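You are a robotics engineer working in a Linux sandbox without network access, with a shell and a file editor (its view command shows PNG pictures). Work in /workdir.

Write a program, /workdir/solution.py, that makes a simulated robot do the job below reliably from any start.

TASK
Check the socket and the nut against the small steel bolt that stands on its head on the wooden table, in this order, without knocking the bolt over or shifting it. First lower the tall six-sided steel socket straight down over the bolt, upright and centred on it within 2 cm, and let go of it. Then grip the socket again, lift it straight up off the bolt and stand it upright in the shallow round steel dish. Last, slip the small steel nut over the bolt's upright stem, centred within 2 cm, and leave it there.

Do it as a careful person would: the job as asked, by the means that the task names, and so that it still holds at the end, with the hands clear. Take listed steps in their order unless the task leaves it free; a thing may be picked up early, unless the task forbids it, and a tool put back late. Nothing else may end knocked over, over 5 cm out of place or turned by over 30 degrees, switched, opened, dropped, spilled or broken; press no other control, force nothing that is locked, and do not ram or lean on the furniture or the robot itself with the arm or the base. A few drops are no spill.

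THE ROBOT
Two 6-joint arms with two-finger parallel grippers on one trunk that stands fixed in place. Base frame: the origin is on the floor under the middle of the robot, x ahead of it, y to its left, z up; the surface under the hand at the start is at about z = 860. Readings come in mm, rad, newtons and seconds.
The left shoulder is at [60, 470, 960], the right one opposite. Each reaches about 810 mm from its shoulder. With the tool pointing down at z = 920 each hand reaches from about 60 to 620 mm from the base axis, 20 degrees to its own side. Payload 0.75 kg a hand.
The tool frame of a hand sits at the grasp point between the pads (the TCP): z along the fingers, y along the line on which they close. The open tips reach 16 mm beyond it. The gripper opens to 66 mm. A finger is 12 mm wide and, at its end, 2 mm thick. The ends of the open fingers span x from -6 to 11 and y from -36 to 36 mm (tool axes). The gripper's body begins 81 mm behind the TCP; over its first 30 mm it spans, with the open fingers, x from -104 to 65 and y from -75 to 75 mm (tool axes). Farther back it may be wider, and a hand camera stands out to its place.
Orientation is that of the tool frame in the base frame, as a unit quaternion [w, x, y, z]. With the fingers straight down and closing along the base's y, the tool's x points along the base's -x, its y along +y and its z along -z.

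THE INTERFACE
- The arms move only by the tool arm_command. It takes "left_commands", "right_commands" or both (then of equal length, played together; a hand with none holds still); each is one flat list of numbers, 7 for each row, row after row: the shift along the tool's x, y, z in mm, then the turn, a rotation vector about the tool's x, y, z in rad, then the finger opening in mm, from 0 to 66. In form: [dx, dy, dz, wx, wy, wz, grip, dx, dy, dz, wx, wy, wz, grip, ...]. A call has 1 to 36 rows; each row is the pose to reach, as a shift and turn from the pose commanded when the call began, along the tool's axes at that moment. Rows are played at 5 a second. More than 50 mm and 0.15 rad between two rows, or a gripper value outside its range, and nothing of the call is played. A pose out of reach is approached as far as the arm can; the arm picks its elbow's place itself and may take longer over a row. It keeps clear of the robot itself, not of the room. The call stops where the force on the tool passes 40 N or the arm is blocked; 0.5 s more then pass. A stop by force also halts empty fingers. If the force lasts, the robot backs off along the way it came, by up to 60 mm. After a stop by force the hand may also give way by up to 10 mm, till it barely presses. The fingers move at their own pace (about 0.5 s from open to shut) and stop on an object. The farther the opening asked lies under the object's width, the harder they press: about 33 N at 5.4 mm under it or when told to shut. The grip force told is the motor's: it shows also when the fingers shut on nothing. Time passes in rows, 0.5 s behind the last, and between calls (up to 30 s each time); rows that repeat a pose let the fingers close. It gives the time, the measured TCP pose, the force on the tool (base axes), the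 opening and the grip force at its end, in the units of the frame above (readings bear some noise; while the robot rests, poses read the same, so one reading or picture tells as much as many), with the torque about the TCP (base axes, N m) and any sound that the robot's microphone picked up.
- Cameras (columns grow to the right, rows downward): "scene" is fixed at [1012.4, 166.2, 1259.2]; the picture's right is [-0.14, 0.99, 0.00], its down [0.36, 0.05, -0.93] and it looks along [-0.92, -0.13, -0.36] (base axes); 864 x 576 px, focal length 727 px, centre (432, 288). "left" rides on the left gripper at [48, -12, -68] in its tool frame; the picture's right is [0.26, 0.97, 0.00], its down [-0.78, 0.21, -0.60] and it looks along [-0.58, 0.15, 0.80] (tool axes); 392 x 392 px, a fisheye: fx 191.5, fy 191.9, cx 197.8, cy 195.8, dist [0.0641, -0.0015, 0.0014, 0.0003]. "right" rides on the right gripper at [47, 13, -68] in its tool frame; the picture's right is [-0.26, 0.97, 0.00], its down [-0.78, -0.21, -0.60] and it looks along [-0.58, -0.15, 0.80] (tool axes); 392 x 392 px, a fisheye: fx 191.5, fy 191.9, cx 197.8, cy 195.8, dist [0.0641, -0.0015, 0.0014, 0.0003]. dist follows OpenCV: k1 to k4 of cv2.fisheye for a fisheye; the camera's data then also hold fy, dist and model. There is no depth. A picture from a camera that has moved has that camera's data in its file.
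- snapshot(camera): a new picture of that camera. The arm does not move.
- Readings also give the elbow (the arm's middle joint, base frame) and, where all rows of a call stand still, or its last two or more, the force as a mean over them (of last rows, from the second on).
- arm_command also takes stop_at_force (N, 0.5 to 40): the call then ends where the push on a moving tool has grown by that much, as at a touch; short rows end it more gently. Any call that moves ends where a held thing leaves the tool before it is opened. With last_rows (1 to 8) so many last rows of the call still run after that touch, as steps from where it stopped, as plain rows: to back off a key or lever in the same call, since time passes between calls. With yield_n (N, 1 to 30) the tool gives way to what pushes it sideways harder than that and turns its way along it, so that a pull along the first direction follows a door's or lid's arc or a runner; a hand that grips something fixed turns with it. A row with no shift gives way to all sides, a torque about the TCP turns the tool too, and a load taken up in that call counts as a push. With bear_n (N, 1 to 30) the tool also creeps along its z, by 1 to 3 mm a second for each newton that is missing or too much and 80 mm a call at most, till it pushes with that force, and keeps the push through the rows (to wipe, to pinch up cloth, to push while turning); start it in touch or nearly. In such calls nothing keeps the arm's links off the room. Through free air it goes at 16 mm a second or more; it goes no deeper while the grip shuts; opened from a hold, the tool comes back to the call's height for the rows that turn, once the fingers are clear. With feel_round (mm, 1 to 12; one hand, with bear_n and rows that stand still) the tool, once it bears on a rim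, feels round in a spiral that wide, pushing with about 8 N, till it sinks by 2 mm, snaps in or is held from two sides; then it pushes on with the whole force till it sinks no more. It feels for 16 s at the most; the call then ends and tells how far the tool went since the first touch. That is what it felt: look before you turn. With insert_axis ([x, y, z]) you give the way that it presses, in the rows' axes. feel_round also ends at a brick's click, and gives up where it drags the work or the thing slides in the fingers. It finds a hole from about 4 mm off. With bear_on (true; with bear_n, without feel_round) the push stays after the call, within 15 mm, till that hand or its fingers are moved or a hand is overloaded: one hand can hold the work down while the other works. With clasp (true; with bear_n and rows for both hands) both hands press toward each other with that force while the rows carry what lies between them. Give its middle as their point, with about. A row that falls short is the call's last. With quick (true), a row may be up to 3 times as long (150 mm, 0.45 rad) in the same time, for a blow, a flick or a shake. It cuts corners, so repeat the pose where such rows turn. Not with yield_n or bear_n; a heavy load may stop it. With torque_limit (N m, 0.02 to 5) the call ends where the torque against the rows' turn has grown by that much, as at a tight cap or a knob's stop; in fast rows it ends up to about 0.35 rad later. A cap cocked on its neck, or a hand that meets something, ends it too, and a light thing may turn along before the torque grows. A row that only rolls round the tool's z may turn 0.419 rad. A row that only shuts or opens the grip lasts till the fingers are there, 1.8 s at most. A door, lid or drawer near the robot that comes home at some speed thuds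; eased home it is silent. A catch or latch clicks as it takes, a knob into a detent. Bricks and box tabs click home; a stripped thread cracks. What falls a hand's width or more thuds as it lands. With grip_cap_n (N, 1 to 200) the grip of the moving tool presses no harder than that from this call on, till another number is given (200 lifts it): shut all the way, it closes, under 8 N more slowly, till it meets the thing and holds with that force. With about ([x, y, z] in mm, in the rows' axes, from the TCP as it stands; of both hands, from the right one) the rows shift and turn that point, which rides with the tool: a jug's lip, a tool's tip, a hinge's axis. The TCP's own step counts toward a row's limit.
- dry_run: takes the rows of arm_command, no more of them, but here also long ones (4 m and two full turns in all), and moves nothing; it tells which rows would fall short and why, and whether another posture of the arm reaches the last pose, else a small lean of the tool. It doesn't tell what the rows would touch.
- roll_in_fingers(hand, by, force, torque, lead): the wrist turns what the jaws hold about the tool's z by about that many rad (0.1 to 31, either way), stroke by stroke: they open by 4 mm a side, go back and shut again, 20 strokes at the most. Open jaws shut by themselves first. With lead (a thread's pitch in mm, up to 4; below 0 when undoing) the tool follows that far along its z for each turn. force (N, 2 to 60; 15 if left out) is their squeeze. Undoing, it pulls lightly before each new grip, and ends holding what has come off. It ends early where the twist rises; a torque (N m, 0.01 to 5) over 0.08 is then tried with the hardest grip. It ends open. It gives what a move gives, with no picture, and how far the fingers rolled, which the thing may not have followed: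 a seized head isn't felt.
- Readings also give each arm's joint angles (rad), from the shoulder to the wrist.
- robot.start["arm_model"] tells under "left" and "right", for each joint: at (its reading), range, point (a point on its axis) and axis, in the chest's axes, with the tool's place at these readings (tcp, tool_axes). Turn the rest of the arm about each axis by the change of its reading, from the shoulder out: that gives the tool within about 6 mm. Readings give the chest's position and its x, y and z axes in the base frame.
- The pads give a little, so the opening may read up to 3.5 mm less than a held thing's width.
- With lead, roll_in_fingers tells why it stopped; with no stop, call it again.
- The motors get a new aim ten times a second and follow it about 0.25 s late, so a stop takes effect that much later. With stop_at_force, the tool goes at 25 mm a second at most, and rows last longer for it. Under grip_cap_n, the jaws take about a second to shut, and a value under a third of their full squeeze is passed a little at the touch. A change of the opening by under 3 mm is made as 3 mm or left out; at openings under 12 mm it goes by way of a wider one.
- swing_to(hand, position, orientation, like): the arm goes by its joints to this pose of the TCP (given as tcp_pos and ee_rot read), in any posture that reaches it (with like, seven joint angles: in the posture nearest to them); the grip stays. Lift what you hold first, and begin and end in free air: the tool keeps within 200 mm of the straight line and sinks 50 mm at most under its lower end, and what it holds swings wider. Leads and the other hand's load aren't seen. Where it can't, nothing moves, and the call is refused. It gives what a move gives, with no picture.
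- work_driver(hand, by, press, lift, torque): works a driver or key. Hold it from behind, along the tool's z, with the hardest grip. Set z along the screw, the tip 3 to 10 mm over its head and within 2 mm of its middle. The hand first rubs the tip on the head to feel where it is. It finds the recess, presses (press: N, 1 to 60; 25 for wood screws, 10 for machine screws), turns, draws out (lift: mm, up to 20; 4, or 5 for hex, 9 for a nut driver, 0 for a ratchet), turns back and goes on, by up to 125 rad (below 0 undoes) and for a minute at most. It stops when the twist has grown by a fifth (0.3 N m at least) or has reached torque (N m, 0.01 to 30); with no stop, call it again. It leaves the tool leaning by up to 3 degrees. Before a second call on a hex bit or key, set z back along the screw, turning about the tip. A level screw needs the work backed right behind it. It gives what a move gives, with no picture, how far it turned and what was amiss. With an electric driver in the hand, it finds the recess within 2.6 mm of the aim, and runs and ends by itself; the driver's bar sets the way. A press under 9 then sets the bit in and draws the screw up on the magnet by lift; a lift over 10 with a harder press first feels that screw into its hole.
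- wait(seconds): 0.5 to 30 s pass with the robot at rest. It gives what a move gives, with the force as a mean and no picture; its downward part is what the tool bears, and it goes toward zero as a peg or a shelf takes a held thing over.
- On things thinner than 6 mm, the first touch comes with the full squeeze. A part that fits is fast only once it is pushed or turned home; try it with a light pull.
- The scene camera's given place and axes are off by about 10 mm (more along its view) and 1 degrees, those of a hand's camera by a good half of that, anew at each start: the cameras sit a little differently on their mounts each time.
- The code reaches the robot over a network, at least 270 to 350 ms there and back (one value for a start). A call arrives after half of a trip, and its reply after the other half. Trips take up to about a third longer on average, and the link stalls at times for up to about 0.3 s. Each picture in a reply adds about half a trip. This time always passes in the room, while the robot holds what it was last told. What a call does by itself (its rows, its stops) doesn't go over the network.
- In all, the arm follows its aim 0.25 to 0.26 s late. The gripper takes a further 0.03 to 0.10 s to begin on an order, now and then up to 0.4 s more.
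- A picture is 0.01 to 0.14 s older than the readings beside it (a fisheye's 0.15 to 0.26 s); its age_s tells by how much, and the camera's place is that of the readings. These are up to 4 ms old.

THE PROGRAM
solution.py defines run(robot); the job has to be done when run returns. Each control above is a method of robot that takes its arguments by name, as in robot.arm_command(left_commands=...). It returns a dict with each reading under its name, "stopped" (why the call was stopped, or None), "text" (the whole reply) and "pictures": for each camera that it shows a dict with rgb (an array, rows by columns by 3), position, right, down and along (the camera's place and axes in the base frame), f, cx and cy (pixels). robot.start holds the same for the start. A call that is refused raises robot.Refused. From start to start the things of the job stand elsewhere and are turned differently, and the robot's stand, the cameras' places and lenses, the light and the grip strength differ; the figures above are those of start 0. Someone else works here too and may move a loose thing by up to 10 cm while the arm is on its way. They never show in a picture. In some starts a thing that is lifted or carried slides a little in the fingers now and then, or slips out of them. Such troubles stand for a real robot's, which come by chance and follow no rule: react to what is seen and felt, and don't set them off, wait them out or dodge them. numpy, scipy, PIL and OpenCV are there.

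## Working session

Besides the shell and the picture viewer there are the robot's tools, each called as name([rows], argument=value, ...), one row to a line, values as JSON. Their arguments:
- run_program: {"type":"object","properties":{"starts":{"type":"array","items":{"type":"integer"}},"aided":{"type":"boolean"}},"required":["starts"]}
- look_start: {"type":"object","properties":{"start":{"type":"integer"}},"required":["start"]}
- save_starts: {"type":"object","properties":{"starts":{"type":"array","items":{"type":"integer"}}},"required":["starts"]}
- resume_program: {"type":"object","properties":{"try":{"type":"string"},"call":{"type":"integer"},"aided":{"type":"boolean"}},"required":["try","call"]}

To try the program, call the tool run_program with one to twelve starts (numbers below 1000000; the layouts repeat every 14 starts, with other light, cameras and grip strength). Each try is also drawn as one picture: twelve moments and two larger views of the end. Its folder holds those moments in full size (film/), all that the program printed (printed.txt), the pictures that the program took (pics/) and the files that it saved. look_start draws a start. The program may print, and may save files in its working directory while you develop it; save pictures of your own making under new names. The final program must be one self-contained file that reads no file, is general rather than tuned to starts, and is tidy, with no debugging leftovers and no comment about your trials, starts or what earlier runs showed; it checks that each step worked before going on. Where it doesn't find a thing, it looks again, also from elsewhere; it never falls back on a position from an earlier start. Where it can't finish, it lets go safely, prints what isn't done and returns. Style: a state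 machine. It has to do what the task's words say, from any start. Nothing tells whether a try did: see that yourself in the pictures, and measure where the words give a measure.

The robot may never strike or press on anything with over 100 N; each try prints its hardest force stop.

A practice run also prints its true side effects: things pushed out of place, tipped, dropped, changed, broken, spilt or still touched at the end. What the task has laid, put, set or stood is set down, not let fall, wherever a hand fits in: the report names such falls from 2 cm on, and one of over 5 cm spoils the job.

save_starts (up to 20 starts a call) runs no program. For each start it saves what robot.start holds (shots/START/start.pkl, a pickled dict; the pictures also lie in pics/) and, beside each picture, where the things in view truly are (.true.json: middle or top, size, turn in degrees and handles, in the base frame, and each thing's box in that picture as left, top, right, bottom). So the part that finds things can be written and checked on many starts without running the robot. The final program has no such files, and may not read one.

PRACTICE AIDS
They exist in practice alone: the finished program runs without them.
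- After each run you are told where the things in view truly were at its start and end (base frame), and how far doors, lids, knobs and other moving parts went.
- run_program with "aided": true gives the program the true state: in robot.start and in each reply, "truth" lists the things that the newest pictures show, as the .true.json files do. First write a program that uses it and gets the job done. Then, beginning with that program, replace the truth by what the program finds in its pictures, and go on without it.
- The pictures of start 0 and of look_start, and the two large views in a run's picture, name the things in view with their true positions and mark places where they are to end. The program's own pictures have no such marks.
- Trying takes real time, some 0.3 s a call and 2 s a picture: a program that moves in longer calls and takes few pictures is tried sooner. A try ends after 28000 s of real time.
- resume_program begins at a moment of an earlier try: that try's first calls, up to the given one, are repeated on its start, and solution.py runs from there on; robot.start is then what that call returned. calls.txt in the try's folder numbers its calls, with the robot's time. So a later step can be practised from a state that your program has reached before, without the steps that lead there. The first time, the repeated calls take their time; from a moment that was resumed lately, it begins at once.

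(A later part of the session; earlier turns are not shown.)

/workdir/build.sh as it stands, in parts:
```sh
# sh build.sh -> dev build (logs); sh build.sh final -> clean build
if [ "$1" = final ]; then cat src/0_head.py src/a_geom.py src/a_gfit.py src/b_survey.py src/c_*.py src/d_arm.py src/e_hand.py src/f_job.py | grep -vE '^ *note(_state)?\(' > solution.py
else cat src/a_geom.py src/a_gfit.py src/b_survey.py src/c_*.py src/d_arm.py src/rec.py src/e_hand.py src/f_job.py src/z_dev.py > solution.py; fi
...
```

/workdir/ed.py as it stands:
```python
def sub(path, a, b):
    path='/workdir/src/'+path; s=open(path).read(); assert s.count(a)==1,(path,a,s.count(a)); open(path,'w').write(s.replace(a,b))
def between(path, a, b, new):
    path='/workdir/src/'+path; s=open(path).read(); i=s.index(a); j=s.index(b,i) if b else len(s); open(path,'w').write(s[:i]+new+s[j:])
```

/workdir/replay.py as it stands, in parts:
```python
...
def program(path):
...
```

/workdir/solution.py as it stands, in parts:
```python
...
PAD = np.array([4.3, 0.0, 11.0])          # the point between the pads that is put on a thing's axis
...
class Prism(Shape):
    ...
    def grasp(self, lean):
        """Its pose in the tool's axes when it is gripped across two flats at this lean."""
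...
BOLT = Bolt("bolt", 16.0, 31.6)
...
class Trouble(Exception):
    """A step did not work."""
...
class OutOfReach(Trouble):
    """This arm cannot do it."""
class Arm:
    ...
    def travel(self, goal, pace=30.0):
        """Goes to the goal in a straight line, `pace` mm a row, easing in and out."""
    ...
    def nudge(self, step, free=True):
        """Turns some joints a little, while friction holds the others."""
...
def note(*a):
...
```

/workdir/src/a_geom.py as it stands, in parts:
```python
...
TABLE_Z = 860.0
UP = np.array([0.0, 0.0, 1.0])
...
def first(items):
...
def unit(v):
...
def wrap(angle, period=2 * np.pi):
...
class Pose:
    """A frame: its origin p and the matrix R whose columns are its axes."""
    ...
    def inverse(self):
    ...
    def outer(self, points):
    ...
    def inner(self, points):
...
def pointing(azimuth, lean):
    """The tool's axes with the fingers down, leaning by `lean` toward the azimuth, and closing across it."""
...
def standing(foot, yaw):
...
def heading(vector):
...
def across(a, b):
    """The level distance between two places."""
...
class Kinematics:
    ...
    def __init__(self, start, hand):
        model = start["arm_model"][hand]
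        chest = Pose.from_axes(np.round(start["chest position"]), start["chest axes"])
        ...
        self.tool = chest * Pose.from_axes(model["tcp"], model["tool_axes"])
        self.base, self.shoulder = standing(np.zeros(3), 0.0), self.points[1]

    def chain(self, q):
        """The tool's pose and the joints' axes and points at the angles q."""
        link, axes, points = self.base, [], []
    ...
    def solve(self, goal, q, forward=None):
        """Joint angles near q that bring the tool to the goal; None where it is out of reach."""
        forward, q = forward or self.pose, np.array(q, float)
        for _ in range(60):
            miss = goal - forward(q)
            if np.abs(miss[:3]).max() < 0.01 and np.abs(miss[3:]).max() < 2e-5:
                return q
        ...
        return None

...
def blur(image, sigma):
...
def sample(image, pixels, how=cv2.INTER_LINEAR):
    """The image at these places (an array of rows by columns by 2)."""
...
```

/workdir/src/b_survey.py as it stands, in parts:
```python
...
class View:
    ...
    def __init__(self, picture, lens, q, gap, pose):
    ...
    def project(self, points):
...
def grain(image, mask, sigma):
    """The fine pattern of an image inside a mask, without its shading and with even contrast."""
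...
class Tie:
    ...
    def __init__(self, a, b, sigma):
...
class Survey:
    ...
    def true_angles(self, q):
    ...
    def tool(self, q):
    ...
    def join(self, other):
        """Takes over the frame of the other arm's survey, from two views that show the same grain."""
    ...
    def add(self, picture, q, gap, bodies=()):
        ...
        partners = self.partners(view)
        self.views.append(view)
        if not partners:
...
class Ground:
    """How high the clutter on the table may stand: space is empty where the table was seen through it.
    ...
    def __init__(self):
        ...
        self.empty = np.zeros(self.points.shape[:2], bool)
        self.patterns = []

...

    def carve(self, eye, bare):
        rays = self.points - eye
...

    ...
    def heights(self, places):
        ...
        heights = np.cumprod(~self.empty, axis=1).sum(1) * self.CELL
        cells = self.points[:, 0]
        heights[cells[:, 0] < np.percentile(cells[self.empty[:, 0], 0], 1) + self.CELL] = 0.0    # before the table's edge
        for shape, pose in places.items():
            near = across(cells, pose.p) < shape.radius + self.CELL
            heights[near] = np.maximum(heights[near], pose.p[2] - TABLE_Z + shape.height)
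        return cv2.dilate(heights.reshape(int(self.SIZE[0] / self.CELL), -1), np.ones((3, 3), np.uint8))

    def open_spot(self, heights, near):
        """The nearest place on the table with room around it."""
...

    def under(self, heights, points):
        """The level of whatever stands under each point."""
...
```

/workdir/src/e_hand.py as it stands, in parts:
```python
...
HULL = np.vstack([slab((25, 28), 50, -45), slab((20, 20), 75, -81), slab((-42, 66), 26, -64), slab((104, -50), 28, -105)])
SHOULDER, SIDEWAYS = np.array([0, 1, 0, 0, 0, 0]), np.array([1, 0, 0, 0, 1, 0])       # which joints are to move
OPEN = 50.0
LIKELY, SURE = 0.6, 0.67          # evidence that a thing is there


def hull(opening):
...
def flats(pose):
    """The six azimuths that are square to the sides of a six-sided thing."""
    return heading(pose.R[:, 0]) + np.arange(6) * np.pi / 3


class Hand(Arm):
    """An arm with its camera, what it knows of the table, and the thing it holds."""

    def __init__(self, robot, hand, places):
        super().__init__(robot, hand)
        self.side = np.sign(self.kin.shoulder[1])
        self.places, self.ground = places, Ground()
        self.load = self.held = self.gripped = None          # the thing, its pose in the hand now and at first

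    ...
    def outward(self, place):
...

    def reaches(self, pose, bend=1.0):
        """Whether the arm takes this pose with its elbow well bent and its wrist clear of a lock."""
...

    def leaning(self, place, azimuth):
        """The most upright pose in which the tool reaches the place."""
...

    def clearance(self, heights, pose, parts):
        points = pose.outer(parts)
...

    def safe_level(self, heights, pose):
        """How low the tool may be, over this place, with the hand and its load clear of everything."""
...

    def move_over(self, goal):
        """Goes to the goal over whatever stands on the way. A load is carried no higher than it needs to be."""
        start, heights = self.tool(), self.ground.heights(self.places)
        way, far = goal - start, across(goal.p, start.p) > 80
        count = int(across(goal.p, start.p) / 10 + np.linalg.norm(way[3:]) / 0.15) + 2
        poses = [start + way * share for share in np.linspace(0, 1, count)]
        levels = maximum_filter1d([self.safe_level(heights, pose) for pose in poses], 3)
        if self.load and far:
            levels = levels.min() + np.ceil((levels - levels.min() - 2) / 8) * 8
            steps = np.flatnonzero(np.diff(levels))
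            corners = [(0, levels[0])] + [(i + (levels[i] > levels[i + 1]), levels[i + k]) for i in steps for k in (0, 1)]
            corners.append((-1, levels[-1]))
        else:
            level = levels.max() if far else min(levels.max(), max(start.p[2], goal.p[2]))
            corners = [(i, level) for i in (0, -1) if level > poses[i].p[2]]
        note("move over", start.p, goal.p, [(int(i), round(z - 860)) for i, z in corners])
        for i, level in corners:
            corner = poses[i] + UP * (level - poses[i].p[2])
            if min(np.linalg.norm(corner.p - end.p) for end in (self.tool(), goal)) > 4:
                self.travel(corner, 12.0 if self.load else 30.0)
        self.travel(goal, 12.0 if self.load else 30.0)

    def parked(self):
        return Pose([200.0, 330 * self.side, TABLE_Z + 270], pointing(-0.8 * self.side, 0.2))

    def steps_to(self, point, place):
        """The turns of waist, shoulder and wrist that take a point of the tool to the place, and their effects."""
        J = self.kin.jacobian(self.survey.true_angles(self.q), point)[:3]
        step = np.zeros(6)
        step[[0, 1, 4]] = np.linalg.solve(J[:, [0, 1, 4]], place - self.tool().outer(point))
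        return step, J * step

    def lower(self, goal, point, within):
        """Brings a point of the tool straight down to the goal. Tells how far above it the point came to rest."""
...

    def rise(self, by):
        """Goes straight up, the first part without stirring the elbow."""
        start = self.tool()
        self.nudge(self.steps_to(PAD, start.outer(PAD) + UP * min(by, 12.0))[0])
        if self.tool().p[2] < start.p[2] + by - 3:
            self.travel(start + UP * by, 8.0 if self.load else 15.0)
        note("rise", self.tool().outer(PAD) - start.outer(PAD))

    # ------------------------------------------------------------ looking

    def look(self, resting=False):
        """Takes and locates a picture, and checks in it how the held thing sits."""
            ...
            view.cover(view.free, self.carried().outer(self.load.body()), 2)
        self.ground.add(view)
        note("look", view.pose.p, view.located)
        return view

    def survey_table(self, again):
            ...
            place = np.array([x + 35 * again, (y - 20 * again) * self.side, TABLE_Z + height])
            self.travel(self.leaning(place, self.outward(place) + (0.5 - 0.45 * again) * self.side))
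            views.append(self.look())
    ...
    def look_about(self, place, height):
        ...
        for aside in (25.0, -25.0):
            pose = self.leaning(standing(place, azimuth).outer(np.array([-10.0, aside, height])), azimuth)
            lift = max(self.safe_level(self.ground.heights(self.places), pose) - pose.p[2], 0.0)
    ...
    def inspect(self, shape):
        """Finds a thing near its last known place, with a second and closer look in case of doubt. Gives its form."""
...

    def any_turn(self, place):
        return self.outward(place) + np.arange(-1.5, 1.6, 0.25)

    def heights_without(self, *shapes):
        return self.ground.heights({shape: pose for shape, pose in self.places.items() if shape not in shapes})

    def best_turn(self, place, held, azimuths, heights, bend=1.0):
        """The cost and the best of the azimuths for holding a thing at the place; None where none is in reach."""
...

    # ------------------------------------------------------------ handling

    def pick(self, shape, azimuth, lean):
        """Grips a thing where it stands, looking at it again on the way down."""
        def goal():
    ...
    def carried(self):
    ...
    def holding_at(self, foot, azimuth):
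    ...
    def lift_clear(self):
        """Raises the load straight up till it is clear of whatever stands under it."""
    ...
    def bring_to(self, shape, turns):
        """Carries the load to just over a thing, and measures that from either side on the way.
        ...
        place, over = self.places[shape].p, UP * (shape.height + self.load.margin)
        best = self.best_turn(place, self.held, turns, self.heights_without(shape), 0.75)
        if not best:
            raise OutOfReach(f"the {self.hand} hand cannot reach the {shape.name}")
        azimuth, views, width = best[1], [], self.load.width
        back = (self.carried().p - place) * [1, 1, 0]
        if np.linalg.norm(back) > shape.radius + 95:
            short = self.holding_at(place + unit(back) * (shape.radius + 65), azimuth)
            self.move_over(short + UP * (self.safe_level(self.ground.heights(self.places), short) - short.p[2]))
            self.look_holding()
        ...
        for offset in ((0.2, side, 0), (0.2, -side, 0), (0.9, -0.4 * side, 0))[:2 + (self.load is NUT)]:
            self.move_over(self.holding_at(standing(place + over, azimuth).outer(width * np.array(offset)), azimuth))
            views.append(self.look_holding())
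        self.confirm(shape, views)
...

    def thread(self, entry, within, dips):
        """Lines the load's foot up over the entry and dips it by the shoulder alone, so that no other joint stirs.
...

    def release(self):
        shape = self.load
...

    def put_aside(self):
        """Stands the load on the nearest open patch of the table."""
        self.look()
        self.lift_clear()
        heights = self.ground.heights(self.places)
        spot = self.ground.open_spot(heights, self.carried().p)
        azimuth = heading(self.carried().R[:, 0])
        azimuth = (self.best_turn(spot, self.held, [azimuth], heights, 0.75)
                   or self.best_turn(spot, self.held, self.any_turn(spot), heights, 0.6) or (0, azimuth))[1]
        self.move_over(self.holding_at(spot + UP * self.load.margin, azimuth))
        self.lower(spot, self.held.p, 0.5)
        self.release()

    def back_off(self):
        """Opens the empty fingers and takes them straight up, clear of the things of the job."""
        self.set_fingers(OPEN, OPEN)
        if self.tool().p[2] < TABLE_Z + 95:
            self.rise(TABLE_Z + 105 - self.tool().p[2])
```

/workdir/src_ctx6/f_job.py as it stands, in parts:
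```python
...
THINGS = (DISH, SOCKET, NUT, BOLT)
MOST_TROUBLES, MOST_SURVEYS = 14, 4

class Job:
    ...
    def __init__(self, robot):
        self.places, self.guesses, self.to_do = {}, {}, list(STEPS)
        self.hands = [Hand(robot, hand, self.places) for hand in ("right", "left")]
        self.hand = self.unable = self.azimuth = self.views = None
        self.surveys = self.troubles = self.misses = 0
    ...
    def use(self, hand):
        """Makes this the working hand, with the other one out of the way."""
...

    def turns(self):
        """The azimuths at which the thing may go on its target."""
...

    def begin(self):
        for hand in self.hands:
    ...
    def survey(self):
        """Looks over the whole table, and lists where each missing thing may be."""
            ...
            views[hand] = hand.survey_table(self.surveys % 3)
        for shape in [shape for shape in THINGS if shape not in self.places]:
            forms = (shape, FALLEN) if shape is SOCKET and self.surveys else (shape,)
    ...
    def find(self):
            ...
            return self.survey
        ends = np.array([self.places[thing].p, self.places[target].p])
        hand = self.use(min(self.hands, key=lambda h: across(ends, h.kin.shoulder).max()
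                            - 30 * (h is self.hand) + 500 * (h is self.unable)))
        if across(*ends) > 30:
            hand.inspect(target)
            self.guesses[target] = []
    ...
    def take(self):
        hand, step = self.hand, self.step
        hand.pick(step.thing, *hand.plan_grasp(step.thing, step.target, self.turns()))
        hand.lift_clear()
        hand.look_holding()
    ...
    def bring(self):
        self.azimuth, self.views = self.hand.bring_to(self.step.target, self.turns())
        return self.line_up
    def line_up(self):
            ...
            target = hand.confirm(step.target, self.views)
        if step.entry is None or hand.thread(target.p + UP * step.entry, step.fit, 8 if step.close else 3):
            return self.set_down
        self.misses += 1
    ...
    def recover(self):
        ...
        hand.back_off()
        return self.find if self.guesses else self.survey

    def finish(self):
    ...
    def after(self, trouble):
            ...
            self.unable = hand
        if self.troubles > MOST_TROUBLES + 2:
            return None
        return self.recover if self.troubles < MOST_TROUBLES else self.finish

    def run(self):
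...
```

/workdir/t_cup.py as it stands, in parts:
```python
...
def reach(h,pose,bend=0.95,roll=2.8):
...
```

```bash
cd /workdir && python - <<'EOF'
from ed import *
g='a_geom.py'
sub(g,'''        self.base, self.shoulder = standing(np.zeros(3), 0.0), self.points[1]
''','''        self.base, self.shoulder = standing(np.zeros(3), 0.0), self.points[1]
        self.wrist = self.tool.inner(self.points[4])
        self.length = np.linalg.norm(self.points[2] - self.points[[1, 4]], axis=1).sum()
''')
sub(g,'''        forward, q = forward or self.pose, np.array(q, float)
''','''        forward, q = forward or self.pose, np.array(q, float)
        if np.linalg.norm(goal.outer(self.wrist) - self.base.outer(self.shoulder)) > self.length:
            return None
''')
b='b_survey.py'
between(b,"        self.patterns = []","    def carve",'''        self.patterns = {}          # for each camera: where it was, the grain that it saw and the grain's power

    def add(self, view):
        earlier, where = self.patterns.setdefault(view.lens, []), view.project(self.table)
        wood = sample(view.wood, where, cv2.INTER_NEAREST)
        pattern, bare = grain(sample(view.grey, where), wood, 1.0), np.zeros_like(wood)
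        power = blur(pattern ** 2, 5) + 0.15
        for eye, other, other_power in earlier:
            if np.linalg.norm(eye - view.pose.p) > 35:
                alike = (blur(pattern * other, 5) > 0.5 * np.sqrt(power * other_power)).astype(np.uint8)
                alike = cv2.morphologyEx(alike, cv2.MORPH_OPEN, np.ones((13, 13), np.uint8))
                self.carve(eye, alike)
                bare |= alike
        self.carve(view.pose.p, bare)
        earlier.append((view.pose.p, pattern, power))
        del earlier[6:-3]

''')
between(b,"        cells = self.points[:, 0]\n","        for shape, pose in places",'''        cells = self.points[:, 0]
        if self.empty[:, 0].any():
            edge = np.percentile(cells[self.empty[:, 0], 0], 1)
            heights[cells[:, 0] < edge + self.CELL] = 0.0
''')
between(b,"    def open_spot","    def under",'''    def open_spots(self, heights, near):
        """Places on the table with room around them, the nearest first."""
        table = self.empty[:, 0].reshape(heights.shape) & (heights == 0)
        room = cv2.distanceTransform(table.astype(np.uint8), cv2.DIST_L2, 5)[::2, ::2].ravel() * self.CELL
        spots = self.points[:, 0].reshape(*heights.shape, 3)[::2, ::2].reshape(-1, 3)
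        return spots[np.argsort(across(spots, near) + 10 * np.maximum(40 - room, 0))]

''')
e='e_hand.py'
sub(e,'''    def __init__(self, robot, hand, places):''','''    def __init__(self, robot, hand, places, ground):''')
sub(e,"places, Ground()","places, ground")
between(e,"    def reaches","    def clearance",'''    def bend_at(self, pose):
        """How far the elbow is bent at this pose of the tool; 0 where it is out of reach or the wrist would lock."""
        q = self.kin.solve(pose, [-self.side * self.outward(pose.p), 0.5, 1.5, 0.0, 0.9, 0.0])
        q = np.zeros(6) if q is None else 2 * q - self.survey.true_angles(q)
        return q[2] * (q[4] > 0.25 and abs(q[5]) < 2.8)

    def within_reach(self, pose, bend=LEAST_BEND):
        """The pose, drawn toward the shoulder as far as the arm needs."""
        inward = unit((self.kin.shoulder - pose.p) * [1, 1, 0])
        for back in range(0, 250, 5):
            if self.bend_at(pose + inward * back) > bend:
                return pose + inward * back
        raise OutOfReach(f"the {self.hand} hand cannot reach {pose.p.round()}")

    def viewpoint(self, place, azimuth):
        """A pose at the place, or short of it, from which to look down and ahead."""
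        lean = np.interp(across(place, self.kin.shoulder), [480, 640], [0.15, 0.5])
        return self.within_reach(Pose(place, pointing(azimuth, lean)), EASY_BEND)

''')
between(e,"    def move_over","    def parked",'''    def move_over(self, goal):
        """Goes to the goal over whatever stands on the way. A load is carried no higher than it needs to be."""
        start, heights = self.tool(), self.ground.heights(self.places)
        way = goal - start
        count = int(across(goal.p, start.p) / 10 + np.linalg.norm(way[3:]) / 0.1) + 2
        poses = [start + way * share for share in np.linspace(0, 1, count)]
        levels = maximum_filter1d([self.safe_level(heights, pose) for pose in poses], 3)
        if self.load and across(goal.p, start.p) > 80:
            levels = levels.min() + np.ceil((levels - levels.min() - 2) / 8) * 8
            steps = np.flatnonzero(np.diff(levels))
            corners = [(i + (levels[i] > levels[i + 1]), levels[i + k]) for i in steps for k in (0, 1)]
            corners = [(0, levels[0]), *corners, (-1, levels[-1])]
        else:
            corners = [(i, levels.max()) for i in (0, -1) if levels.max() > poses[i].p[2]]
        note("move over", start.p, goal.p, [(int(i), round(z - 860)) for i, z in corners])
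        for i, level in corners:
            corner = self.within_reach(poses[i] + UP * (level - poses[i].p[2]))
            if min(np.linalg.norm(corner.p - end.p) for end in (self.tool(), goal)) > 4:
                self.climb(corner)
        self.travel(goal, 12.0 if self.load else 30.0)

    def climb(self, goal, pace=None):
        """Travels to the goal, and on upward while the hand hangs too far under it."""
        for extra in (0, 3, 6, 9):
            self.travel(goal + UP * extra, pace or (12.0 if self.load else 30.0))
            note("climb", self.tool().p - goal.p)
            if self.tool().p[2] > goal.p[2] - 3.5:
                return
        raise OutOfReach(f"the {self.hand} hand does not get up to {goal.p.round()}")

''')
between(e,"    def rise","    # ------------------------------------------------------------ looking",'''    def rise(self, by):
        """Goes straight up, the first part without stirring the elbow."""
        start = self.tool()
        self.nudge(self.steps_to(PAD, start.outer(PAD) + UP * min(by, 12.0))[0])
        if self.tool().p[2] < start.p[2] + by - 2:
            self.climb(self.within_reach(start + UP * by, LEAST_BEND - 0.1), 8.0 if self.load else 15.0)
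        note("rise", by, self.tool().outer(PAD) - start.outer(PAD))

''')
sub(e,'''        self.ground.add(view)
''','''        if self.survey.anchor:
            self.ground.add(view)
''')
sub(e,"self.travel(self.leaning(place, self.outward(place) + (0.5","self.travel(self.viewpoint(place, self.outward(place) + (0.5")
between(e,"            pose = self.leaning(standing(place","            views.append",'''            pose = self.viewpoint(standing(place, azimuth).outer(np.array([-10.0, aside, height])), azimuth)
            lift = max(self.safe_level(self.ground.heights(self.places), pose) - pose.p[2], 0.0)
            self.move_over(self.viewpoint(pose.p + UP * lift, azimuth))
''')
between(e,"    def any_turn","    def heights_without",'''    def any_turn(self, place):
        return self.outward(place) + np.arange(-1.5, 1.6, 0.25)

''')
between(e,"    def best_turn","    # ------------------------------------------------------------ handling",'''    def risk(self, heights, pose):
        """How much of the open hand, at this pose, comes near anything that may stand on the table."""
        points = pose.outer(hull(OPEN))
        tops = self.ground.under(heights, points) - TABLE_Z
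        depth = np.clip(1.25 - (points[:, 2] - TABLE_Z) / (tops + 1), 0, 0.6)
        return depth[tops > 0].sum() + 10 * (pose.outer(HULL)[:, 2].min() < TABLE_Z + 8)

    def best_turn(self, place, held, azimuths, heights):
        """The cost and the best of the azimuths for holding a thing at the place; an endless cost if out of reach."""
        poses, best = [standing(place, azimuth) * held.inverse() for azimuth in azimuths], (np.inf, 0.0)
        costs = [self.risk(heights, pose) + 0.15 * wrap(heading(pose.R[:, 1]) - np.pi / 2 - self.outward(place)) ** 2
                 for pose in poses]
        for cost, azimuth, pose in sorted(zip(costs, azimuths, poses), key=first):
            bend = cost < best[0] and min(self.bend_at(pose), self.bend_at(pose + UP * 50))
            if bend > LEAST_BEND:
                best = min(best, (cost + 3 * max(EASY_BEND - bend, 0), azimuth))
        return best

    def plan_grasp(self, shape, target, turns):
        """The cost, azimuth and lean at which a thing is best taken, to go on the target at one of the turns."""
        pose, best = self.places[shape], (np.inf, 0.0, 0.0)
        here, there = self.heights_without(shape), self.heights_without(shape, target)
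        for lean in np.arange(0.2, 1.05, 0.05):
            cost = lean + self.best_turn(self.places[target].p, shape.grasp(lean), turns, there)[0]
            if cost < best[0]:
                more, azimuth = self.best_turn(pose.p, shape.grasp(lean), flats(pose), here)
                best = min(best, (cost + more, azimuth, lean))
        note("plan", shape.name, best, wrap(best[1] - self.outward(pose.p)), self.hand)
        return best

''')
sub(e,'''        best = self.best_turn(place, self.held, turns, self.heights_without(shape), 0.75)
        if not best:
            raise OutOfReach(f"the {self.hand} hand cannot reach the {shape.name}")
        azimuth, views, width = best[1], [], self.load.width
''','''        (cost, azimuth), views = self.best_turn(place, self.held, turns, self.heights_without(shape)), []
        if cost == np.inf:
            raise OutOfReach(f"the {self.hand} hand cannot reach the {shape.name}")
''')
sub(e,"self.move_over(short + UP * (self.safe_level(self.ground.heights(self.places), short) - short.p[2]))",
      "level = self.safe_level(self.ground.heights(self.places), short)\n            self.move_over(self.within_reach(short + UP * (level - short.p[2])))")
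sub(e,'''            self.move_over(self.holding_at(standing(place + over, azimuth).outer(width * np.array(offset)), azimuth))
''','''            foot = standing(place + over, azimuth).outer(self.load.width * np.array(offset))
            self.move_over(self.within_reach(self.holding_at(foot, azimuth)))
''')
between(e,"    def thread","    def release",'''    def settle(self, entry, aside, within):
        """Brings the load's foot to hover just over the entry, a little aside of it."""
        foot = self.held.p
        for delays in range(16):
            step, effects = self.steps_to(foot, entry + aside)
            height, off = self.tool().outer(foot)[2] - entry[2], effects[:2] * SIDEWAYS
            if height < 1.0:
                self.nudge(self.steps_to(foot, entry + UP * (2.5 + delays / 2))[0] * SHOULDER)
            elif height > 6.0 or np.linalg.norm(off.sum(1)) > within * (1 + delays / 5):
                sinking = self.steps_to(foot, entry + UP * 3)[0] * SHOULDER * (height > 6.0)
                self.nudge(step * (np.linalg.norm(off, axis=0) > within / 2) + sinking)
            else:
                return
        raise Trouble(f"the {self.hand} hand does not settle")

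    def dip(self, entry):
        """Lets the load sink by the shoulder alone, so that no other joint stirs, for as long as it gains depth.
        Tells how far over the entry it stopped."""
        foot, height, stalls = self.held.p, 1.0, 0
        while stalls < 4 and height > -ENTERED:
            self.nudge(self.steps_to(foot, entry + UP * (min(height, 0) - 3 - stalls))[0] * SHOULDER, free=False)
            before, height = height, self.tool().outer(foot)[2] - entry[2]
            stalls += 4 if abs(height) < 0.6 else (height > before - 0.5) * (1 if height > 0 else 2)
            note("dip", (self.carried().inner(entry) * -1), np.degrees(wrap(flats(self.carried())[0] - flats(self.places[BOLT])[0], np.pi / 3)))
        return height

    def thread(self, entry, within, tries):
        """Dips the load at the entry, each time a little to another side where it meets the rim. Tells if it went in."""
        for count in tries:
            self.settle(entry, within * np.sqrt(count % 8) * np.array([np.cos(2.4 * count), np.sin(2.4 * count), 0.0]), within)
            if self.dip(entry) <= -ENTERED:
                return True
        return False

''')
between(e,"    def put_aside","    def back_off",'''    def put_aside(self):
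        """Stands the load on an open patch of the table nearby."""
        self.look()
        self.lift_clear()
        heights, load, options = self.ground.heights(self.places), self.carried(), []
        for rank, spot in enumerate(self.ground.open_spots(heights, load.p)[:40]):
            if not options or rank / 20 < min(options, key=first)[0]:
                cost, azimuth = self.best_turn(spot, self.held, [heading(load.R[:, 0]), *self.any_turn(spot)], heights)
                options.append((cost + rank / 20, spot, azimuth))
        cost, spot, azimuth = min(options, key=first)
        if cost == np.inf:
            raise OutOfReach(f"the {self.hand} hand finds no place for the {self.load.name}")
        self.move_over(self.holding_at(spot + UP * self.load.margin, azimuth))
        self.lower(spot, self.held.p, 0.5)
        self.release()

''')
sub(e,"OPEN = 50.0\n","OPEN = 50.0\nEASY_BEND, LEAST_BEND = 1.05, 0.8          # of the elbow: a straighter arm is unsteady and reads false forces\nENTERED = 3.5          # how deep a thing must have sunk to count as gone in\n")
sub(e,'"""The six azimuths that are square to the sides of a six-sided thing."""','"""The six azimuths at which the fingers close squarely on a six-sided thing."""')
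j='f_job.py'
sub(j,'''        self.hands = [Hand(robot, hand, self.places) for hand in ("right", "left")]
''','''        self.ground = Ground()
        self.hands = [Hand(robot, hand, self.places, self.ground) for hand in ("right", "left")]
''')
between(j,"    def turns","    def begin",'''    def turns(self, hand):
        """The azimuths at which the thing may go on its target."""
        target = self.places[self.step.target]
        return flats(target) if self.step.close else hand.any_turn(target.p)

    def plan(self, hand):
        return hand.plan_grasp(self.step.thing, self.step.target, self.turns(hand))

    def best_hand(self):
        """The hand that does the step most easily; the working one where there is little to choose."""
        ends = np.array([self.places[self.step.thing].p, self.places[self.step.target].p])
        return min(self.hands, key=lambda hand: min(self.plan(hand)[0], 9) + across(ends, hand.kin.shoulder).max() / 500
                   - 0.4 * (hand is self.hand) + 3 * (hand is self.unable))

''')
sub(j,'''        for shape in [shape for shape in THINGS''','''        if not self.surveys:
            self.hand.survey.join(self.hands[0].survey)
            for hand in self.hands:
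                for view in views[hand]:
                    self.ground.add(view)
        for shape in [shape for shape in THINGS''')
between(j,"        ends = np.array([self.places[thing].p, self.places[target].p])\n        hand = self.use","            hand.inspect(target)",'''        hand = self.use(self.best_hand())
        if across(self.places[thing].p, self.places[target].p) > 30:
''')
sub(j,'''        hand.pick(step.thing, *hand.plan_grasp(step.thing, step.target, self.turns()))
''','''        if self.best_hand() is not hand:
            self.use(self.best_hand())
            return self.find
        cost, azimuth, lean = self.plan(hand)
        if cost == np.inf:
            raise OutOfReach(f"the {hand.hand} hand cannot take the {step.thing.name} to the {step.target.name}")
        hand.pick(step.thing, azimuth, lean)
''')
sub(j,"bring_to(self.step.target, self.turns())","bring_to(self.step.target, self.turns(self.hand))")
sub(j,'''        if step.entry is None or hand.thread(target.p + UP * step.entry, step.fit, 8 if step.close else 3):
''','''        count = 6 if step.close else 3
        tries = range(self.misses * count, (self.misses + 1) * count)
        if step.entry is None or hand.thread(target.p + UP * step.entry, step.fit, tries):
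''')
sub(j,"MOST_TROUBLES, MOST_SURVEYS = 14, 4","MOST_TROUBLES, MOST_SURVEYS = 30, 4")
sub(j,'''        return self.find if self.guesses else self.survey
''','''        if self.troubles >= MOST_TROUBLES:
            return self.finish
        return self.find if self.guesses else self.survey
''')
sub(j,'''        if self.troubles > MOST_TROUBLES + 2:
            return None
        return self.recover if self.troubles < MOST_TROUBLES else self.finish
''','''        if self.troubles > MOST_TROUBLES + 3:
            return None
        return self.recover if self.troubles <= MOST_TROUBLES + 1 else self.finish
''')
EOF
sh build.sh; python - <<'EOF'
from replay import *
G=program('/workdir/solution.py'); st=pickle.load(open('/workdir/shots/0/start.pkl','rb')); k=G['Kinematics'](st,'left'); print(k.points,k.wrist,k.length)
for q2 in (0.03,0.2,0.4,0.6,.8,1,1.05): print(q2,np.linalg.norm(k.pose(np.array([0,.5,q2,.3,.9,0])).outer(k.wrist)-k.shoulder))
EOF
```

```text
[[  60.   470.   912. ]
 [  60.   470.   960. ]
 [ 115.7  404.3 1253.5]
 [ 243.5  253.5 1283.4]
 [ 307.4  178.  1298.3]
 [ 306.5  179.  1193.6]] [  -0.07    0.02 -199.72] 605.8238308767361
0.03 603.7296501129985
0.2 605.8169604522649
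0.4 602.6734793570778
0.6 593.5088762150069
0.8 578.4147487637729
1 557.5419627385037
1.05 551.4440579679772
```

run_program(starts=[2,3,5,6,7,8,12,13], aided=true)

```text
start 2: the program ran to its end; ended at 929 s after 495 calls; force stops 0; side effects: none; picture: runs/025_start2/film.png
truly, at the start (base frame, mm): deep plug socket middle [240.0, 59.0, 892.0], turned -17.0 degrees; bolt middle [358.0, 15.0, 876.0], turned -158.0 degrees; parts dish middle [454.0, -20.0, 873.0], turned 99.0 degrees; nut middle [341.0, -211.0, 865.0], turned -177.0 degrees; two-cycle oil bottle cap middle [500.0, -300.0, 1004.0], turned -90.0 degrees; mixing cup middle [300.0, -300.0, 911.0], turned -90.0 degrees; two-cycle oil bottle middle [500.0, -300.0, 935.0], turned -90.0 degrees; shop rag middle [302.0, -372.0, 865.0], its own corners [[342.0, -358.0, 861.0], [337.0, -355.0, 862.0], [327.0, -353.0, 861.0], [333.0, -323.0, 865.0]], 33% lying open; coolant bottle cap middle [560.0, -410.0, 1004.0], turned -90.0 degrees; coolant overflow tank middle [610.0, -180.0, 920.0], turned -90.0 degrees; mixing fuel bottle cap middle [450.0, -510.0, 1004.0], turned -90.0 degrees; coolant bottle middle [560.0, -410.0, 935.0], turned -90.0 degrees; stir stick middle [240.0, -430.0, 863.0], turned -90.0 degrees; mixing fuel bottle middle [450.0, -510.0, 935.0], turned -90.0 degrees; rubber stamp middle [620.0, 200.0, 899.0], turned 180.0 degrees; service card middle [600.0, 300.0, 861.0], turned 180.0 degrees
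truly, at the end (base frame, mm): deep plug socket middle [455.0, -21.0, 896.0], turned 9.0 degrees; bolt middle [359.0, 18.0, 876.0], turned -159.0 degrees; parts dish middle [454.0, -20.0, 873.0], turned 99.0 degrees; nut middle [359.0, 18.0, 871.0], turned 22.0 degrees; mixing cup middle [300.0, -300.0, 911.0], turned -90.0 degrees; shop rag middle [302.0, -372.0, 865.0], its own corners [[342.0, -358.0, 861.0], [337.0, -355.0, 862.0], [327.0, -353.0, 861.0], [333.0, -323.0, 865.0]], 33% lying open; stir stick middle [240.0, -430.0, 863.0], turned -90.0 degrees; two-cycle oil bottle cap middle [500.0, -300.0, 1004.0], turned -90.0 degrees; mixing fuel bottle cap middle [450.0, -510.0, 1004.0], turned -90.0 degrees; two-cycle oil bottle middle [500.0, -300.0, 935.0], turned -90.0 degrees; mixing fuel bottle middle [450.0, -510.0, 935.0], turned -90.0 degrees; coolant bottle cap middle [560.0, -410.0, 1004.0], turned -90.0 degrees; coolant bottle middle [560.0, -410.0, 935.0], turned -90.0 degrees
Done: lower the socket over the bolt (1.4 mm off centre).
Done: stand the socket in the dish (1.1 mm off centre).
Trouble: the nut has slid in the fingers.
Trouble: the nut does not go over the bolt.
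Trouble: the nut is not seen where it was expected.
Trouble: the nut is not seen where it was expected.
Trouble: the nut is not seen where it was expected.
Done: slip the nut over the bolt (1.8 mm off centre).

start 3: the program ran to its end; ended at 735 s after 353 calls; force stops 0; side effects: none; picture: runs/025_start3/film.png
truly, at the start (base frame, mm): deep plug socket middle [292.0, 88.0, 892.0], turned -92.0 degrees; bolt middle [409.0, -2.0, 876.0], turned -141.0 degrees; parts dish middle [603.0, 54.0, 873.0], turned 128.0 degrees; nut middle [292.0, -113.0, 865.0], turned 87.0 degrees; mixing cup middle [350.0, -250.0, 911.0], turned -90.0 degrees; shop rag middle [352.0, -322.0, 865.0], its own corners [[393.0, -308.0, 861.0], [387.0, -305.0, 862.0], [377.0, -303.0, 861.0], [383.0, -273.0, 865.0]], 33% lying open; two-cycle oil bottle cap middle [550.0, -250.0, 1004.0], turned -90.0 degrees; stir stick middle [290.0, -380.0, 863.0], turned -90.0 degrees; two-cycle oil bottle middle [550.0, -250.0, 935.0], turned -90.0 degrees; mixing fuel bottle cap middle [500.0, -460.0, 1004.0], turned -90.0 degrees; coolant overflow tank middle [660.0, -130.0, 920.0], turned -90.0 degrees; coolant bottle cap middle [610.0, -360.0, 1004.0], turned -90.0 degrees; mixing fuel bottle middle [500.0, -460.0, 935.0], turned -90.0 degrees; coolant bottle middle [610.0, -360.0, 935.0], turned -90.0 degrees
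truly, at the end (base frame, mm): deep plug socket middle [603.0, 54.0, 896.0], turned -37.0 degrees; bolt middle [409.0, -2.0, 876.0], turned -141.0 degrees; parts dish middle [603.0, 54.0, 873.0], turned 128.0 degrees; nut middle [409.0, -2.0, 871.0], turned 99.0 degrees; mixing cup middle [350.0, -250.0, 911.0], turned -90.0 degrees; stir stick middle [290.0, -380.0, 863.0], turned -90.0 degrees; shop rag middle [352.0, -322.0, 865.0], its own corners [[393.0, -308.0, 861.0], [387.0, -305.0, 862.0], [377.0, -303.0, 861.0], [383.0, -273.0, 865.0]], 33% lying open; mixing fuel bottle cap middle [500.0, -460.0, 1004.0], turned -90.0 degrees; two-cycle oil bottle cap middle [550.0, -250.0, 1004.0], turned -90.0 degrees; mixing fuel bottle middle [500.0, -460.0, 935.0], turned -90.0 degrees; two-cycle oil bottle middle [550.0, -250.0, 935.0], turned -90.0 degrees; coolant bottle cap middle [610.0, -360.0, 1004.0], turned -90.0 degrees
Done: lower the socket over the bolt (0.4 mm off centre).
Trouble: the dish is not seen where it was expected.
Trouble: the dish is not seen where it was expected.
Trouble: the dish is not seen where it was expected.
Done: stand the socket in the dish (0.6 mm off centre).
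Trouble: the nut has slid in the fingers.
Done: slip the nut over the bolt (0.5 mm off centre).

start 5: the program ran to its end; ended at 1107 s after 567 calls; force stops 0; side effects: none; picture: runs/025_start5/film.png
truly, at the start (base frame, mm): deep plug socket middle [339.0, 191.0, 892.0], turned -65.0 degrees; bolt middle [437.0, 11.0, 876.0], turned 162.0 degrees; parts dish middle [541.0, 128.0, 873.0], turned -115.0 degrees; nut middle [402.0, -104.0, 865.0], turned 96.0 degrees; mixing cup middle [350.0, -200.0, 911.0], turned -90.0 degrees; shop rag middle [352.0, -272.0, 865.0], its own corners [[393.0, -258.0, 861.0], [387.0, -255.0, 862.0], [377.0, -253.0, 861.0], [383.0, -223.0, 865.0]], 33% lying open; two-cycle oil bottle cap middle [550.0, -200.0, 1004.0], turned -90.0 degrees; two-cycle oil bottle middle [550.0, -200.0, 935.0], turned -90.0 degrees; stir stick middle [290.0, -330.0, 863.0], turned -90.0 degrees; coolant overflow tank middle [660.0, -80.0, 920.0], turned -90.0 degrees; mixing fuel bottle cap middle [500.0, -410.0, 1004.0], turned -90.0 degrees; coolant bottle cap middle [610.0, -310.0, 1004.0], turned -90.0 degrees; rubber stamp middle [670.0, 300.0, 899.0], turned 180.0 degrees; mixing fuel bottle middle [500.0, -410.0, 935.0], turned -90.0 degrees; coolant bottle middle [610.0, -310.0, 935.0], turned -90.0 degrees
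truly, at the end (base frame, mm): deep plug socket middle [541.0, 128.0, 896.0], turned -35.0 degrees; bolt middle [438.0, 9.0, 876.0], turned 160.0 degrees; parts dish middle [541.0, 128.0, 873.0], turned -115.0 degrees; nut middle [438.0, 9.0, 871.0], turned 41.0 degrees; stir stick middle [290.0, -330.0, 863.0], turned -90.0 degrees; mixing cup middle [350.0, -200.0, 911.0], turned -90.0 degrees; shop rag middle [352.0, -272.0, 865.0], its own corners [[393.0, -258.0, 861.0], [387.0, -255.0, 862.0], [377.0, -253.0, 861.0], [383.0, -223.0, 865.0]], 33% lying open; mixing fuel bottle cap middle [500.0, -410.0, 1004.0], turned -90.0 degrees; mixing fuel bottle middle [500.0, -410.0, 935.0], turned -90.0 degrees; two-cycle oil bottle cap middle [550.0, -200.0, 1004.0], turned -90.0 degrees; two-cycle oil bottle middle [550.0, -200.0, 935.0], turned -90.0 degrees; coolant bottle cap middle [610.0, -310.0, 1004.0], turned -90.0 degrees
Trouble: the socket has slid in the fingers.
Done: lower the socket over the bolt (0.5 mm off centre).
Done: stand the socket in the dish (0.6 mm off centre).
Trouble: the nut has slid in the fingers.
Trouble: the nut has slid in the fingers.
Trouble: the nut has slid in the fingers.
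Trouble: the nut does not go over the bolt.
Trouble: the nut has slid in the fingers.
Done: slip the nut over the bolt (1.0 mm off centre).

start 6: the program ran to its end; ended at 1264 s after 567 calls; force stops 0; side effects: none; picture: runs/025_start6/film.png
truly, at the start (base frame, mm): deep plug socket middle [450.0, 173.0, 892.0], turned 65.0 degrees; bolt middle [555.0, 6.0, 876.0], turned -165.0 degrees; parts dish middle [644.0, 153.0, 873.0], turned -17.0 degrees; nut middle [432.0, -64.0, 865.0], turned -149.0 degrees; mixing cup middle [350.0, -250.0, 911.0], turned -90.0 degrees; shop rag middle [352.0, -322.0, 865.0], its own corners [[393.0, -308.0, 861.0], [387.0, -305.0, 862.0], [377.0, -303.0, 861.0], [383.0, -273.0, 865.0]], 33% lying open; two-cycle oil bottle cap middle [550.0, -250.0, 1004.0], turned -90.0 degrees; two-cycle oil bottle middle [550.0, -250.0, 935.0], turned -90.0 degrees; stir stick middle [290.0, -380.0, 863.0], turned -90.0 degrees; rubber stamp middle [670.0, 250.0, 899.0], turned 180.0 degrees; service card middle [650.0, 350.0, 861.0], turned 180.0 degrees; coolant overflow tank middle [660.0, -130.0, 920.0], turned -90.0 degrees; mixing fuel bottle cap middle [500.0, -460.0, 1004.0], turned -90.0 degrees
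truly, at the end (base frame, mm): deep plug socket middle [642.0, 149.0, 896.0], turned 102.0 degrees; bolt middle [555.0, 6.0, 876.0], turned -165.0 degrees; parts dish middle [644.0, 152.0, 873.0], turned -17.0 degrees; nut middle [432.0, -64.0, 865.0], turned -149.0 degrees; mixing cup middle [350.0, -250.0, 911.0], turned -90.0 degrees; stir stick middle [290.0, -380.0, 863.0], turned -90.0 degrees; shop rag middle [352.0, -322.0, 865.0], its own corners [[393.0, -308.0, 861.0], [387.0, -305.0, 862.0], [377.0, -303.0, 861.0], [383.0, -273.0, 865.0]], 33% lying open; mixing fuel bottle cap middle [500.0, -460.0, 1004.0], turned -90.0 degrees; two-cycle oil bottle cap middle [550.0, -250.0, 1004.0], turned -90.0 degrees; mixing fuel bottle middle [500.0, -460.0, 935.0], turned -90.0 degrees; two-cycle oil bottle middle [550.0, -250.0, 935.0], turned -90.0 degrees; coolant bottle cap middle [610.0, -360.0, 1004.0], turned -90.0 degrees
Done: lower the socket over the bolt (2.0 mm off centre).
Trouble: the socket is not seen where it was expected.
Trouble: the fingers shut to 31.0 mm and not on the socket.
Trouble: the fingers shut to 30.7 mm and not on the socket.
Trouble: the socket is not seen where it was expected.
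Trouble: the fingers shut to 30.4 mm and not on the socket.
Trouble: the socket is not seen where it was expected.
Trouble: the fingers shut to 30.1 mm and not on the socket.
Trouble: the fingers shut to 31.0 mm and not on the socket.
Trouble: the fingers shut to 30.1 mm and not on the socket.
Trouble: the fingers shut to 31.0 mm and not on the socket.
Trouble: the fingers shut to 31.0 mm and not on the socket.
Trouble: the fingers shut to 31.0 mm and not on the socket.
Trouble: the fingers shut to 31.0 mm and not on the socket.
Trouble: the fingers shut to 30.4 mm and not on the socket.
Trouble: the fingers shut to 30.4 mm and not on the socket.
Trouble: the fingers shut to 31.0 mm and not on the socket.
Trouble: the fingers shut to 31.0 mm and not on the socket.
Trouble: the fingers shut to 31.0 mm and not on the socket.
Trouble: the socket is not seen where it was expected.
Trouble: the fingers shut to 30.1 mm and not on the socket.
Trouble: the fingers shut to 31.0 mm and not on the socket.
Trouble: the socket is not seen where it was expected.
Trouble: the fingers shut to 30.1 mm and not on the socket.
Trouble: the fingers shut to 31.0 mm and not on the socket.
Trouble: the fingers shut to 31.0 mm and not on the socket.
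Trouble: the fingers shut to 31.0 mm and not on the socket.
Trouble: the fingers shut to 31.0 mm and not on the socket.
Trouble: the socket is not seen where it was expected.
Trouble: the fingers shut to 31.0 mm and not on the socket.
Trouble: the fingers shut to 29.8 mm and not on the socket.
Not done: stand the socket in the dish.
Not done: slip the nut over the bolt.

start 7: the program ran to its end; ended at 1328 s after 741 calls; force stops 0; side effects: none; picture: runs/025_start7/film.png
truly, at the start (base frame, mm): deep plug socket middle [292.0, 103.0, 892.0], turned -79.0 degrees; bolt middle [425.0, -17.0, 876.0], turned -44.0 degrees; parts dish middle [574.0, 65.0, 873.0], turned 115.0 degrees; nut middle [321.0, -88.0, 865.0], turned -28.0 degrees; mixing cup middle [300.0, -250.0, 911.0], turned -90.0 degrees; two-cycle oil bottle cap middle [500.0, -250.0, 1004.0], turned -90.0 degrees; shop rag middle [302.0, -322.0, 865.0], its own corners [[343.0, -308.0, 861.0], [337.0, -305.0, 862.0], [327.0, -303.0, 861.0], [333.0, -273.0, 865.0]], 33% lying open; two-cycle oil bottle middle [500.0, -250.0, 935.0], turned -90.0 degrees; stir stick middle [240.0, -380.0, 863.0], turned -90.0 degrees; rubber stamp middle [620.0, 250.0, 899.0], turned 180.0 degrees; coolant overflow tank middle [610.0, -130.0, 920.0], turned -90.0 degrees; coolant bottle cap middle [560.0, -360.0, 1004.0], turned -90.0 degrees; mixing fuel bottle cap middle [450.0, -460.0, 1004.0], turned -90.0 degrees; service card middle [600.0, 350.0, 861.0], turned 180.0 degrees; coolant bottle middle [560.0, -360.0, 935.0], turned -90.0 degrees; mixing fuel bottle middle [450.0, -460.0, 935.0], turned -90.0 degrees
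truly, at the end (base frame, mm): deep plug socket middle [573.0, 65.0, 896.0], turned -39.0 degrees; bolt middle [427.0, -21.0, 876.0], turned -48.0 degrees; parts dish middle [574.0, 65.0, 873.0], turned 115.0 degrees; nut middle [427.0, -21.0, 871.0], turned 12.0 degrees; mixing cup middle [300.0, -250.0, 911.0], turned -90.0 degrees; stir stick middle [240.0, -380.0, 863.0], turned -90.0 degrees; shop rag middle [302.0, -322.0, 865.0], its own corners [[343.0, -308.0, 861.0], [337.0, -305.0, 862.0], [327.0, -303.0, 861.0], [333.0, -273.0, 865.0]], 33% lying open; mixing fuel bottle cap middle [450.0, -460.0, 1004.0], turned -90.0 degrees; two-cycle oil bottle cap middle [500.0, -250.0, 1004.0], turned -90.0 degrees; mixing fuel bottle middle [450.0, -460.0, 935.0], turned -90.0 degrees; two-cycle oil bottle middle [500.0, -250.0, 935.0], turned -90.0 degrees; coolant bottle cap middle [560.0, -360.0, 1004.0], turned -90.0 degrees; coolant bottle middle [560.0, -360.0, 935.0], turned -90.0 degrees
Done: lower the socket over the bolt (0.7 mm off centre).
Done: stand the socket in the dish (0.5 mm off centre).
Trouble: the nut has slid in the fingers.
Trouble: the nut has slid in the fingers.
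Trouble: the nut does not go over the bolt.
Trouble: the nut does not go over the bolt.
Trouble: the nut has slid in the fingers.
Done: slip the nut over the bolt (1.3 mm off centre).

start 8: the program ran to its end; ended at 431 s after 201 calls; force stops 0; side effects: none; picture: runs/025_start8/film.png
truly, at the start (base frame, mm): deep plug socket middle [307.0, 48.0, 892.0], turned -54.0 degrees; bolt middle [480.0, -60.0, 876.0], turned 28.0 degrees; parts dish middle [437.0, 123.0, 873.0], turned 153.0 degrees; nut middle [311.0, -93.0, 865.0], turned -156.0 degrees; mixing cup middle [300.0, -300.0, 911.0], turned -90.0 degrees; two-cycle oil bottle cap middle [500.0, -300.0, 1004.0], turned -90.0 degrees; shop rag middle [302.0, -372.0, 865.0], its own corners [[343.0, -358.0, 861.0], [337.0, -355.0, 862.0], [327.0, -353.0, 861.0], [333.0, -323.0, 865.0]], 33% lying open; two-cycle oil bottle middle [500.0, -300.0, 935.0], turned -90.0 degrees; stir stick middle [240.0, -430.0, 863.0], turned -90.0 degrees; coolant overflow tank middle [610.0, -180.0, 920.0], turned -90.0 degrees; rubber stamp middle [620.0, 200.0, 899.0], turned -180.0 degrees; coolant bottle cap middle [560.0, -410.0, 1004.0], turned -90.0 degrees; mixing fuel bottle cap middle [450.0, -510.0, 1004.0], turned -90.0 degrees; coolant bottle middle [560.0, -410.0, 935.0], turned -90.0 degrees
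truly, at the end (base frame, mm): deep plug socket middle [438.0, 123.0, 896.0], turned -26.0 degrees; bolt middle [479.0, -59.0, 876.0], turned 29.0 degrees; parts dish middle [437.0, 123.0, 873.0], turned 153.0 degrees; nut middle [479.0, -59.0, 871.0], turned 149.0 degrees; mixing cup middle [300.0, -300.0, 911.0], turned -90.0 degrees; stir stick middle [240.0, -430.0, 863.0], turned -90.0 degrees; shop rag middle [302.0, -372.0, 865.0], its own corners [[343.0, -358.0, 861.0], [337.0, -355.0, 862.0], [327.0, -353.0, 861.0], [333.0, -323.0, 865.0]], 33% lying open; two-cycle oil bottle cap middle [500.0, -300.0, 1004.0], turned -90.0 degrees; mixing fuel bottle cap middle [450.0, -510.0, 1004.0], turned -90.0 degrees; two-cycle oil bottle middle [500.0, -300.0, 935.0], turned -90.0 degrees; mixing fuel bottle middle [450.0, -510.0, 935.0], turned -90.0 degrees; coolant bottle cap middle [560.0, -410.0, 1004.0], turned -90.0 degrees; coolant bottle middle [560.0, -410.0, 935.0], turned -90.0 degrees
Done: lower the socket over the bolt (0.6 mm off centre).
Done: stand the socket in the dish (1.8 mm off centre).
Done: slip the nut over the bolt (1.1 mm off centre).

start 12: the program ran to its end; ended at 460 s after 211 calls; force stops 0; side effects: none; picture: runs/025_start12/film.png
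truly, at the start (base frame, mm): deep plug socket middle [344.0, 106.0, 892.0], turned 34.0 degrees; bolt middle [389.0, -114.0, 876.0], turned 40.0 degrees; parts dish middle [390.0, 252.0, 873.0], turned -99.0 degrees; nut middle [256.0, -174.0, 865.0], turned 28.0 degrees; mixing cup middle [300.0, -250.0, 911.0], turned -90.0 degrees; two-cycle oil bottle cap middle [500.0, -250.0, 1004.0], turned -90.0 degrees; two-cycle oil bottle middle [500.0, -250.0, 935.0], turned -90.0 degrees; shop rag middle [302.0, -322.0, 865.0], its own corners [[343.0, -308.0, 861.0], [337.0, -305.0, 862.0], [327.0, -303.0, 861.0], [333.0, -273.0, 865.0]], 33% lying open; stir stick middle [240.0, -380.0, 863.0], turned -90.0 degrees; coolant bottle cap middle [560.0, -360.0, 1004.0], turned -90.0 degrees; coolant overflow tank middle [610.0, -130.0, 920.0], turned -90.0 degrees; coolant bottle middle [560.0, -360.0, 935.0], turned -90.0 degrees; mixing fuel bottle middle [450.0, -460.0, 935.0], turned -90.0 degrees; rubber stamp middle [620.0, 250.0, 899.0], turned 180.0 degrees; service card middle [600.0, 350.0, 861.0], turned 180.0 degrees
truly, at the end (base frame, mm): deep plug socket middle [390.0, 251.0, 896.0], turned 41.0 degrees; bolt middle [388.0, -112.0, 876.0], turned 42.0 degrees; parts dish middle [390.0, 252.0, 873.0], turned -99.0 degrees; nut middle [388.0, -112.0, 871.0], turned 163.0 degrees; mixing cup middle [300.0, -250.0, 911.0], turned -90.0 degrees; stir stick middle [240.0, -380.0, 863.0], turned -90.0 degrees; shop rag middle [302.0, -322.0, 865.0], its own corners [[343.0, -308.0, 861.0], [337.0, -305.0, 862.0], [327.0, -303.0, 861.0], [333.0, -273.0, 865.0]], 33% lying open; mixing fuel bottle cap middle [450.0, -460.0, 1004.0], turned -90.0 degrees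; two-cycle oil bottle cap middle [500.0, -250.0, 1004.0], turned -90.0 degrees; mixing fuel bottle middle [450.0, -460.0, 935.0], turned -90.0 degrees; two-cycle oil bottle middle [500.0, -250.0, 935.0], turned -90.0 degrees; coolant bottle middle [560.0, -360.0, 935.0], turned -90.0 degrees
Done: lower the socket over the bolt (1.6 mm off centre).
Done: stand the socket in the dish (1.2 mm off centre).
Trouble: the nut is not seen where it was expected.
Done: slip the nut over the bolt (1.0 mm off centre).

start 13: the program ran to its end; ended at 277 s after 128 calls; force stops 0; side effects: head bolt tipped; plug socket tipped; head bolt was pushed out of place; deep plug socket was let fall 4 cm into its place; picture: runs/025_start13/film.png
truly, at the start (base frame, mm): deep plug socket middle [278.0, -3.0, 892.0], turned -126.0 degrees; bolt middle [408.0, -41.0, 876.0], turned -66.0 degrees; parts dish middle [440.0, 180.0, 873.0], turned 52.0 degrees; nut middle [365.0, -116.0, 865.0], turned 109.0 degrees; mixing cup middle [300.0, -300.0, 911.0], turned -90.0 degrees; two-cycle oil bottle cap middle [500.0, -300.0, 1004.0], turned -90.0 degrees; two-cycle oil bottle middle [500.0, -300.0, 935.0], turned -90.0 degrees; shop rag middle [302.0, -372.0, 865.0], its own corners [[342.0, -358.0, 861.0], [337.0, -355.0, 862.0], [327.0, -353.0, 861.0], [333.0, -323.0, 865.0]], 33% lying open; coolant overflow tank middle [610.0, -180.0, 920.0], turned -90.0 degrees; stir stick middle [240.0, -430.0, 863.0], turned -90.0 degrees; rubber stamp middle [620.0, 200.0, 899.0], turned 180.0 degrees; coolant bottle cap middle [560.0, -410.0, 1004.0], turned -90.0 degrees
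truly, at the end (base frame, mm): deep plug socket middle [384.0, 0.0, 874.0], turned -163.0 degrees; bolt middle [394.0, -28.0, 867.0], turned -150.0 degrees; parts dish middle [440.0, 180.0, 873.0], turned 52.0 degrees; nut middle [365.0, -116.0, 865.0], turned 109.0 degrees; mixing cup middle [300.0, -300.0, 911.0], turned -90.0 degrees; stir stick middle [240.0, -430.0, 863.0], turned -90.0 degrees; shop rag middle [302.0, -372.0, 865.0], its own corners [[342.0, -358.0, 861.0], [337.0, -355.0, 862.0], [327.0, -353.0, 861.0], [333.0, -323.0, 865.0]], 33% lying open; mixing fuel bottle cap middle [450.0, -510.0, 1004.0], turned -90.0 degrees; two-cycle oil bottle cap middle [500.0, -300.0, 1004.0], turned -90.0 degrees; mixing fuel bottle middle [450.0, -510.0, 935.0], turned -90.0 degrees; two-cycle oil bottle middle [500.0, -300.0, 935.0], turned -90.0 degrees; coolant bottle middle [560.0, -410.0, 935.0], turned -90.0 degrees
Done: lower the socket over the bolt (0.3 mm off centre).
Trouble: the left arm stopped in row 12 (left hand): the held thing left the tool; the commanded pose is now the measured one.
Not done: stand the socket in the dish.
Not done: slip the nut over the bolt.
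```

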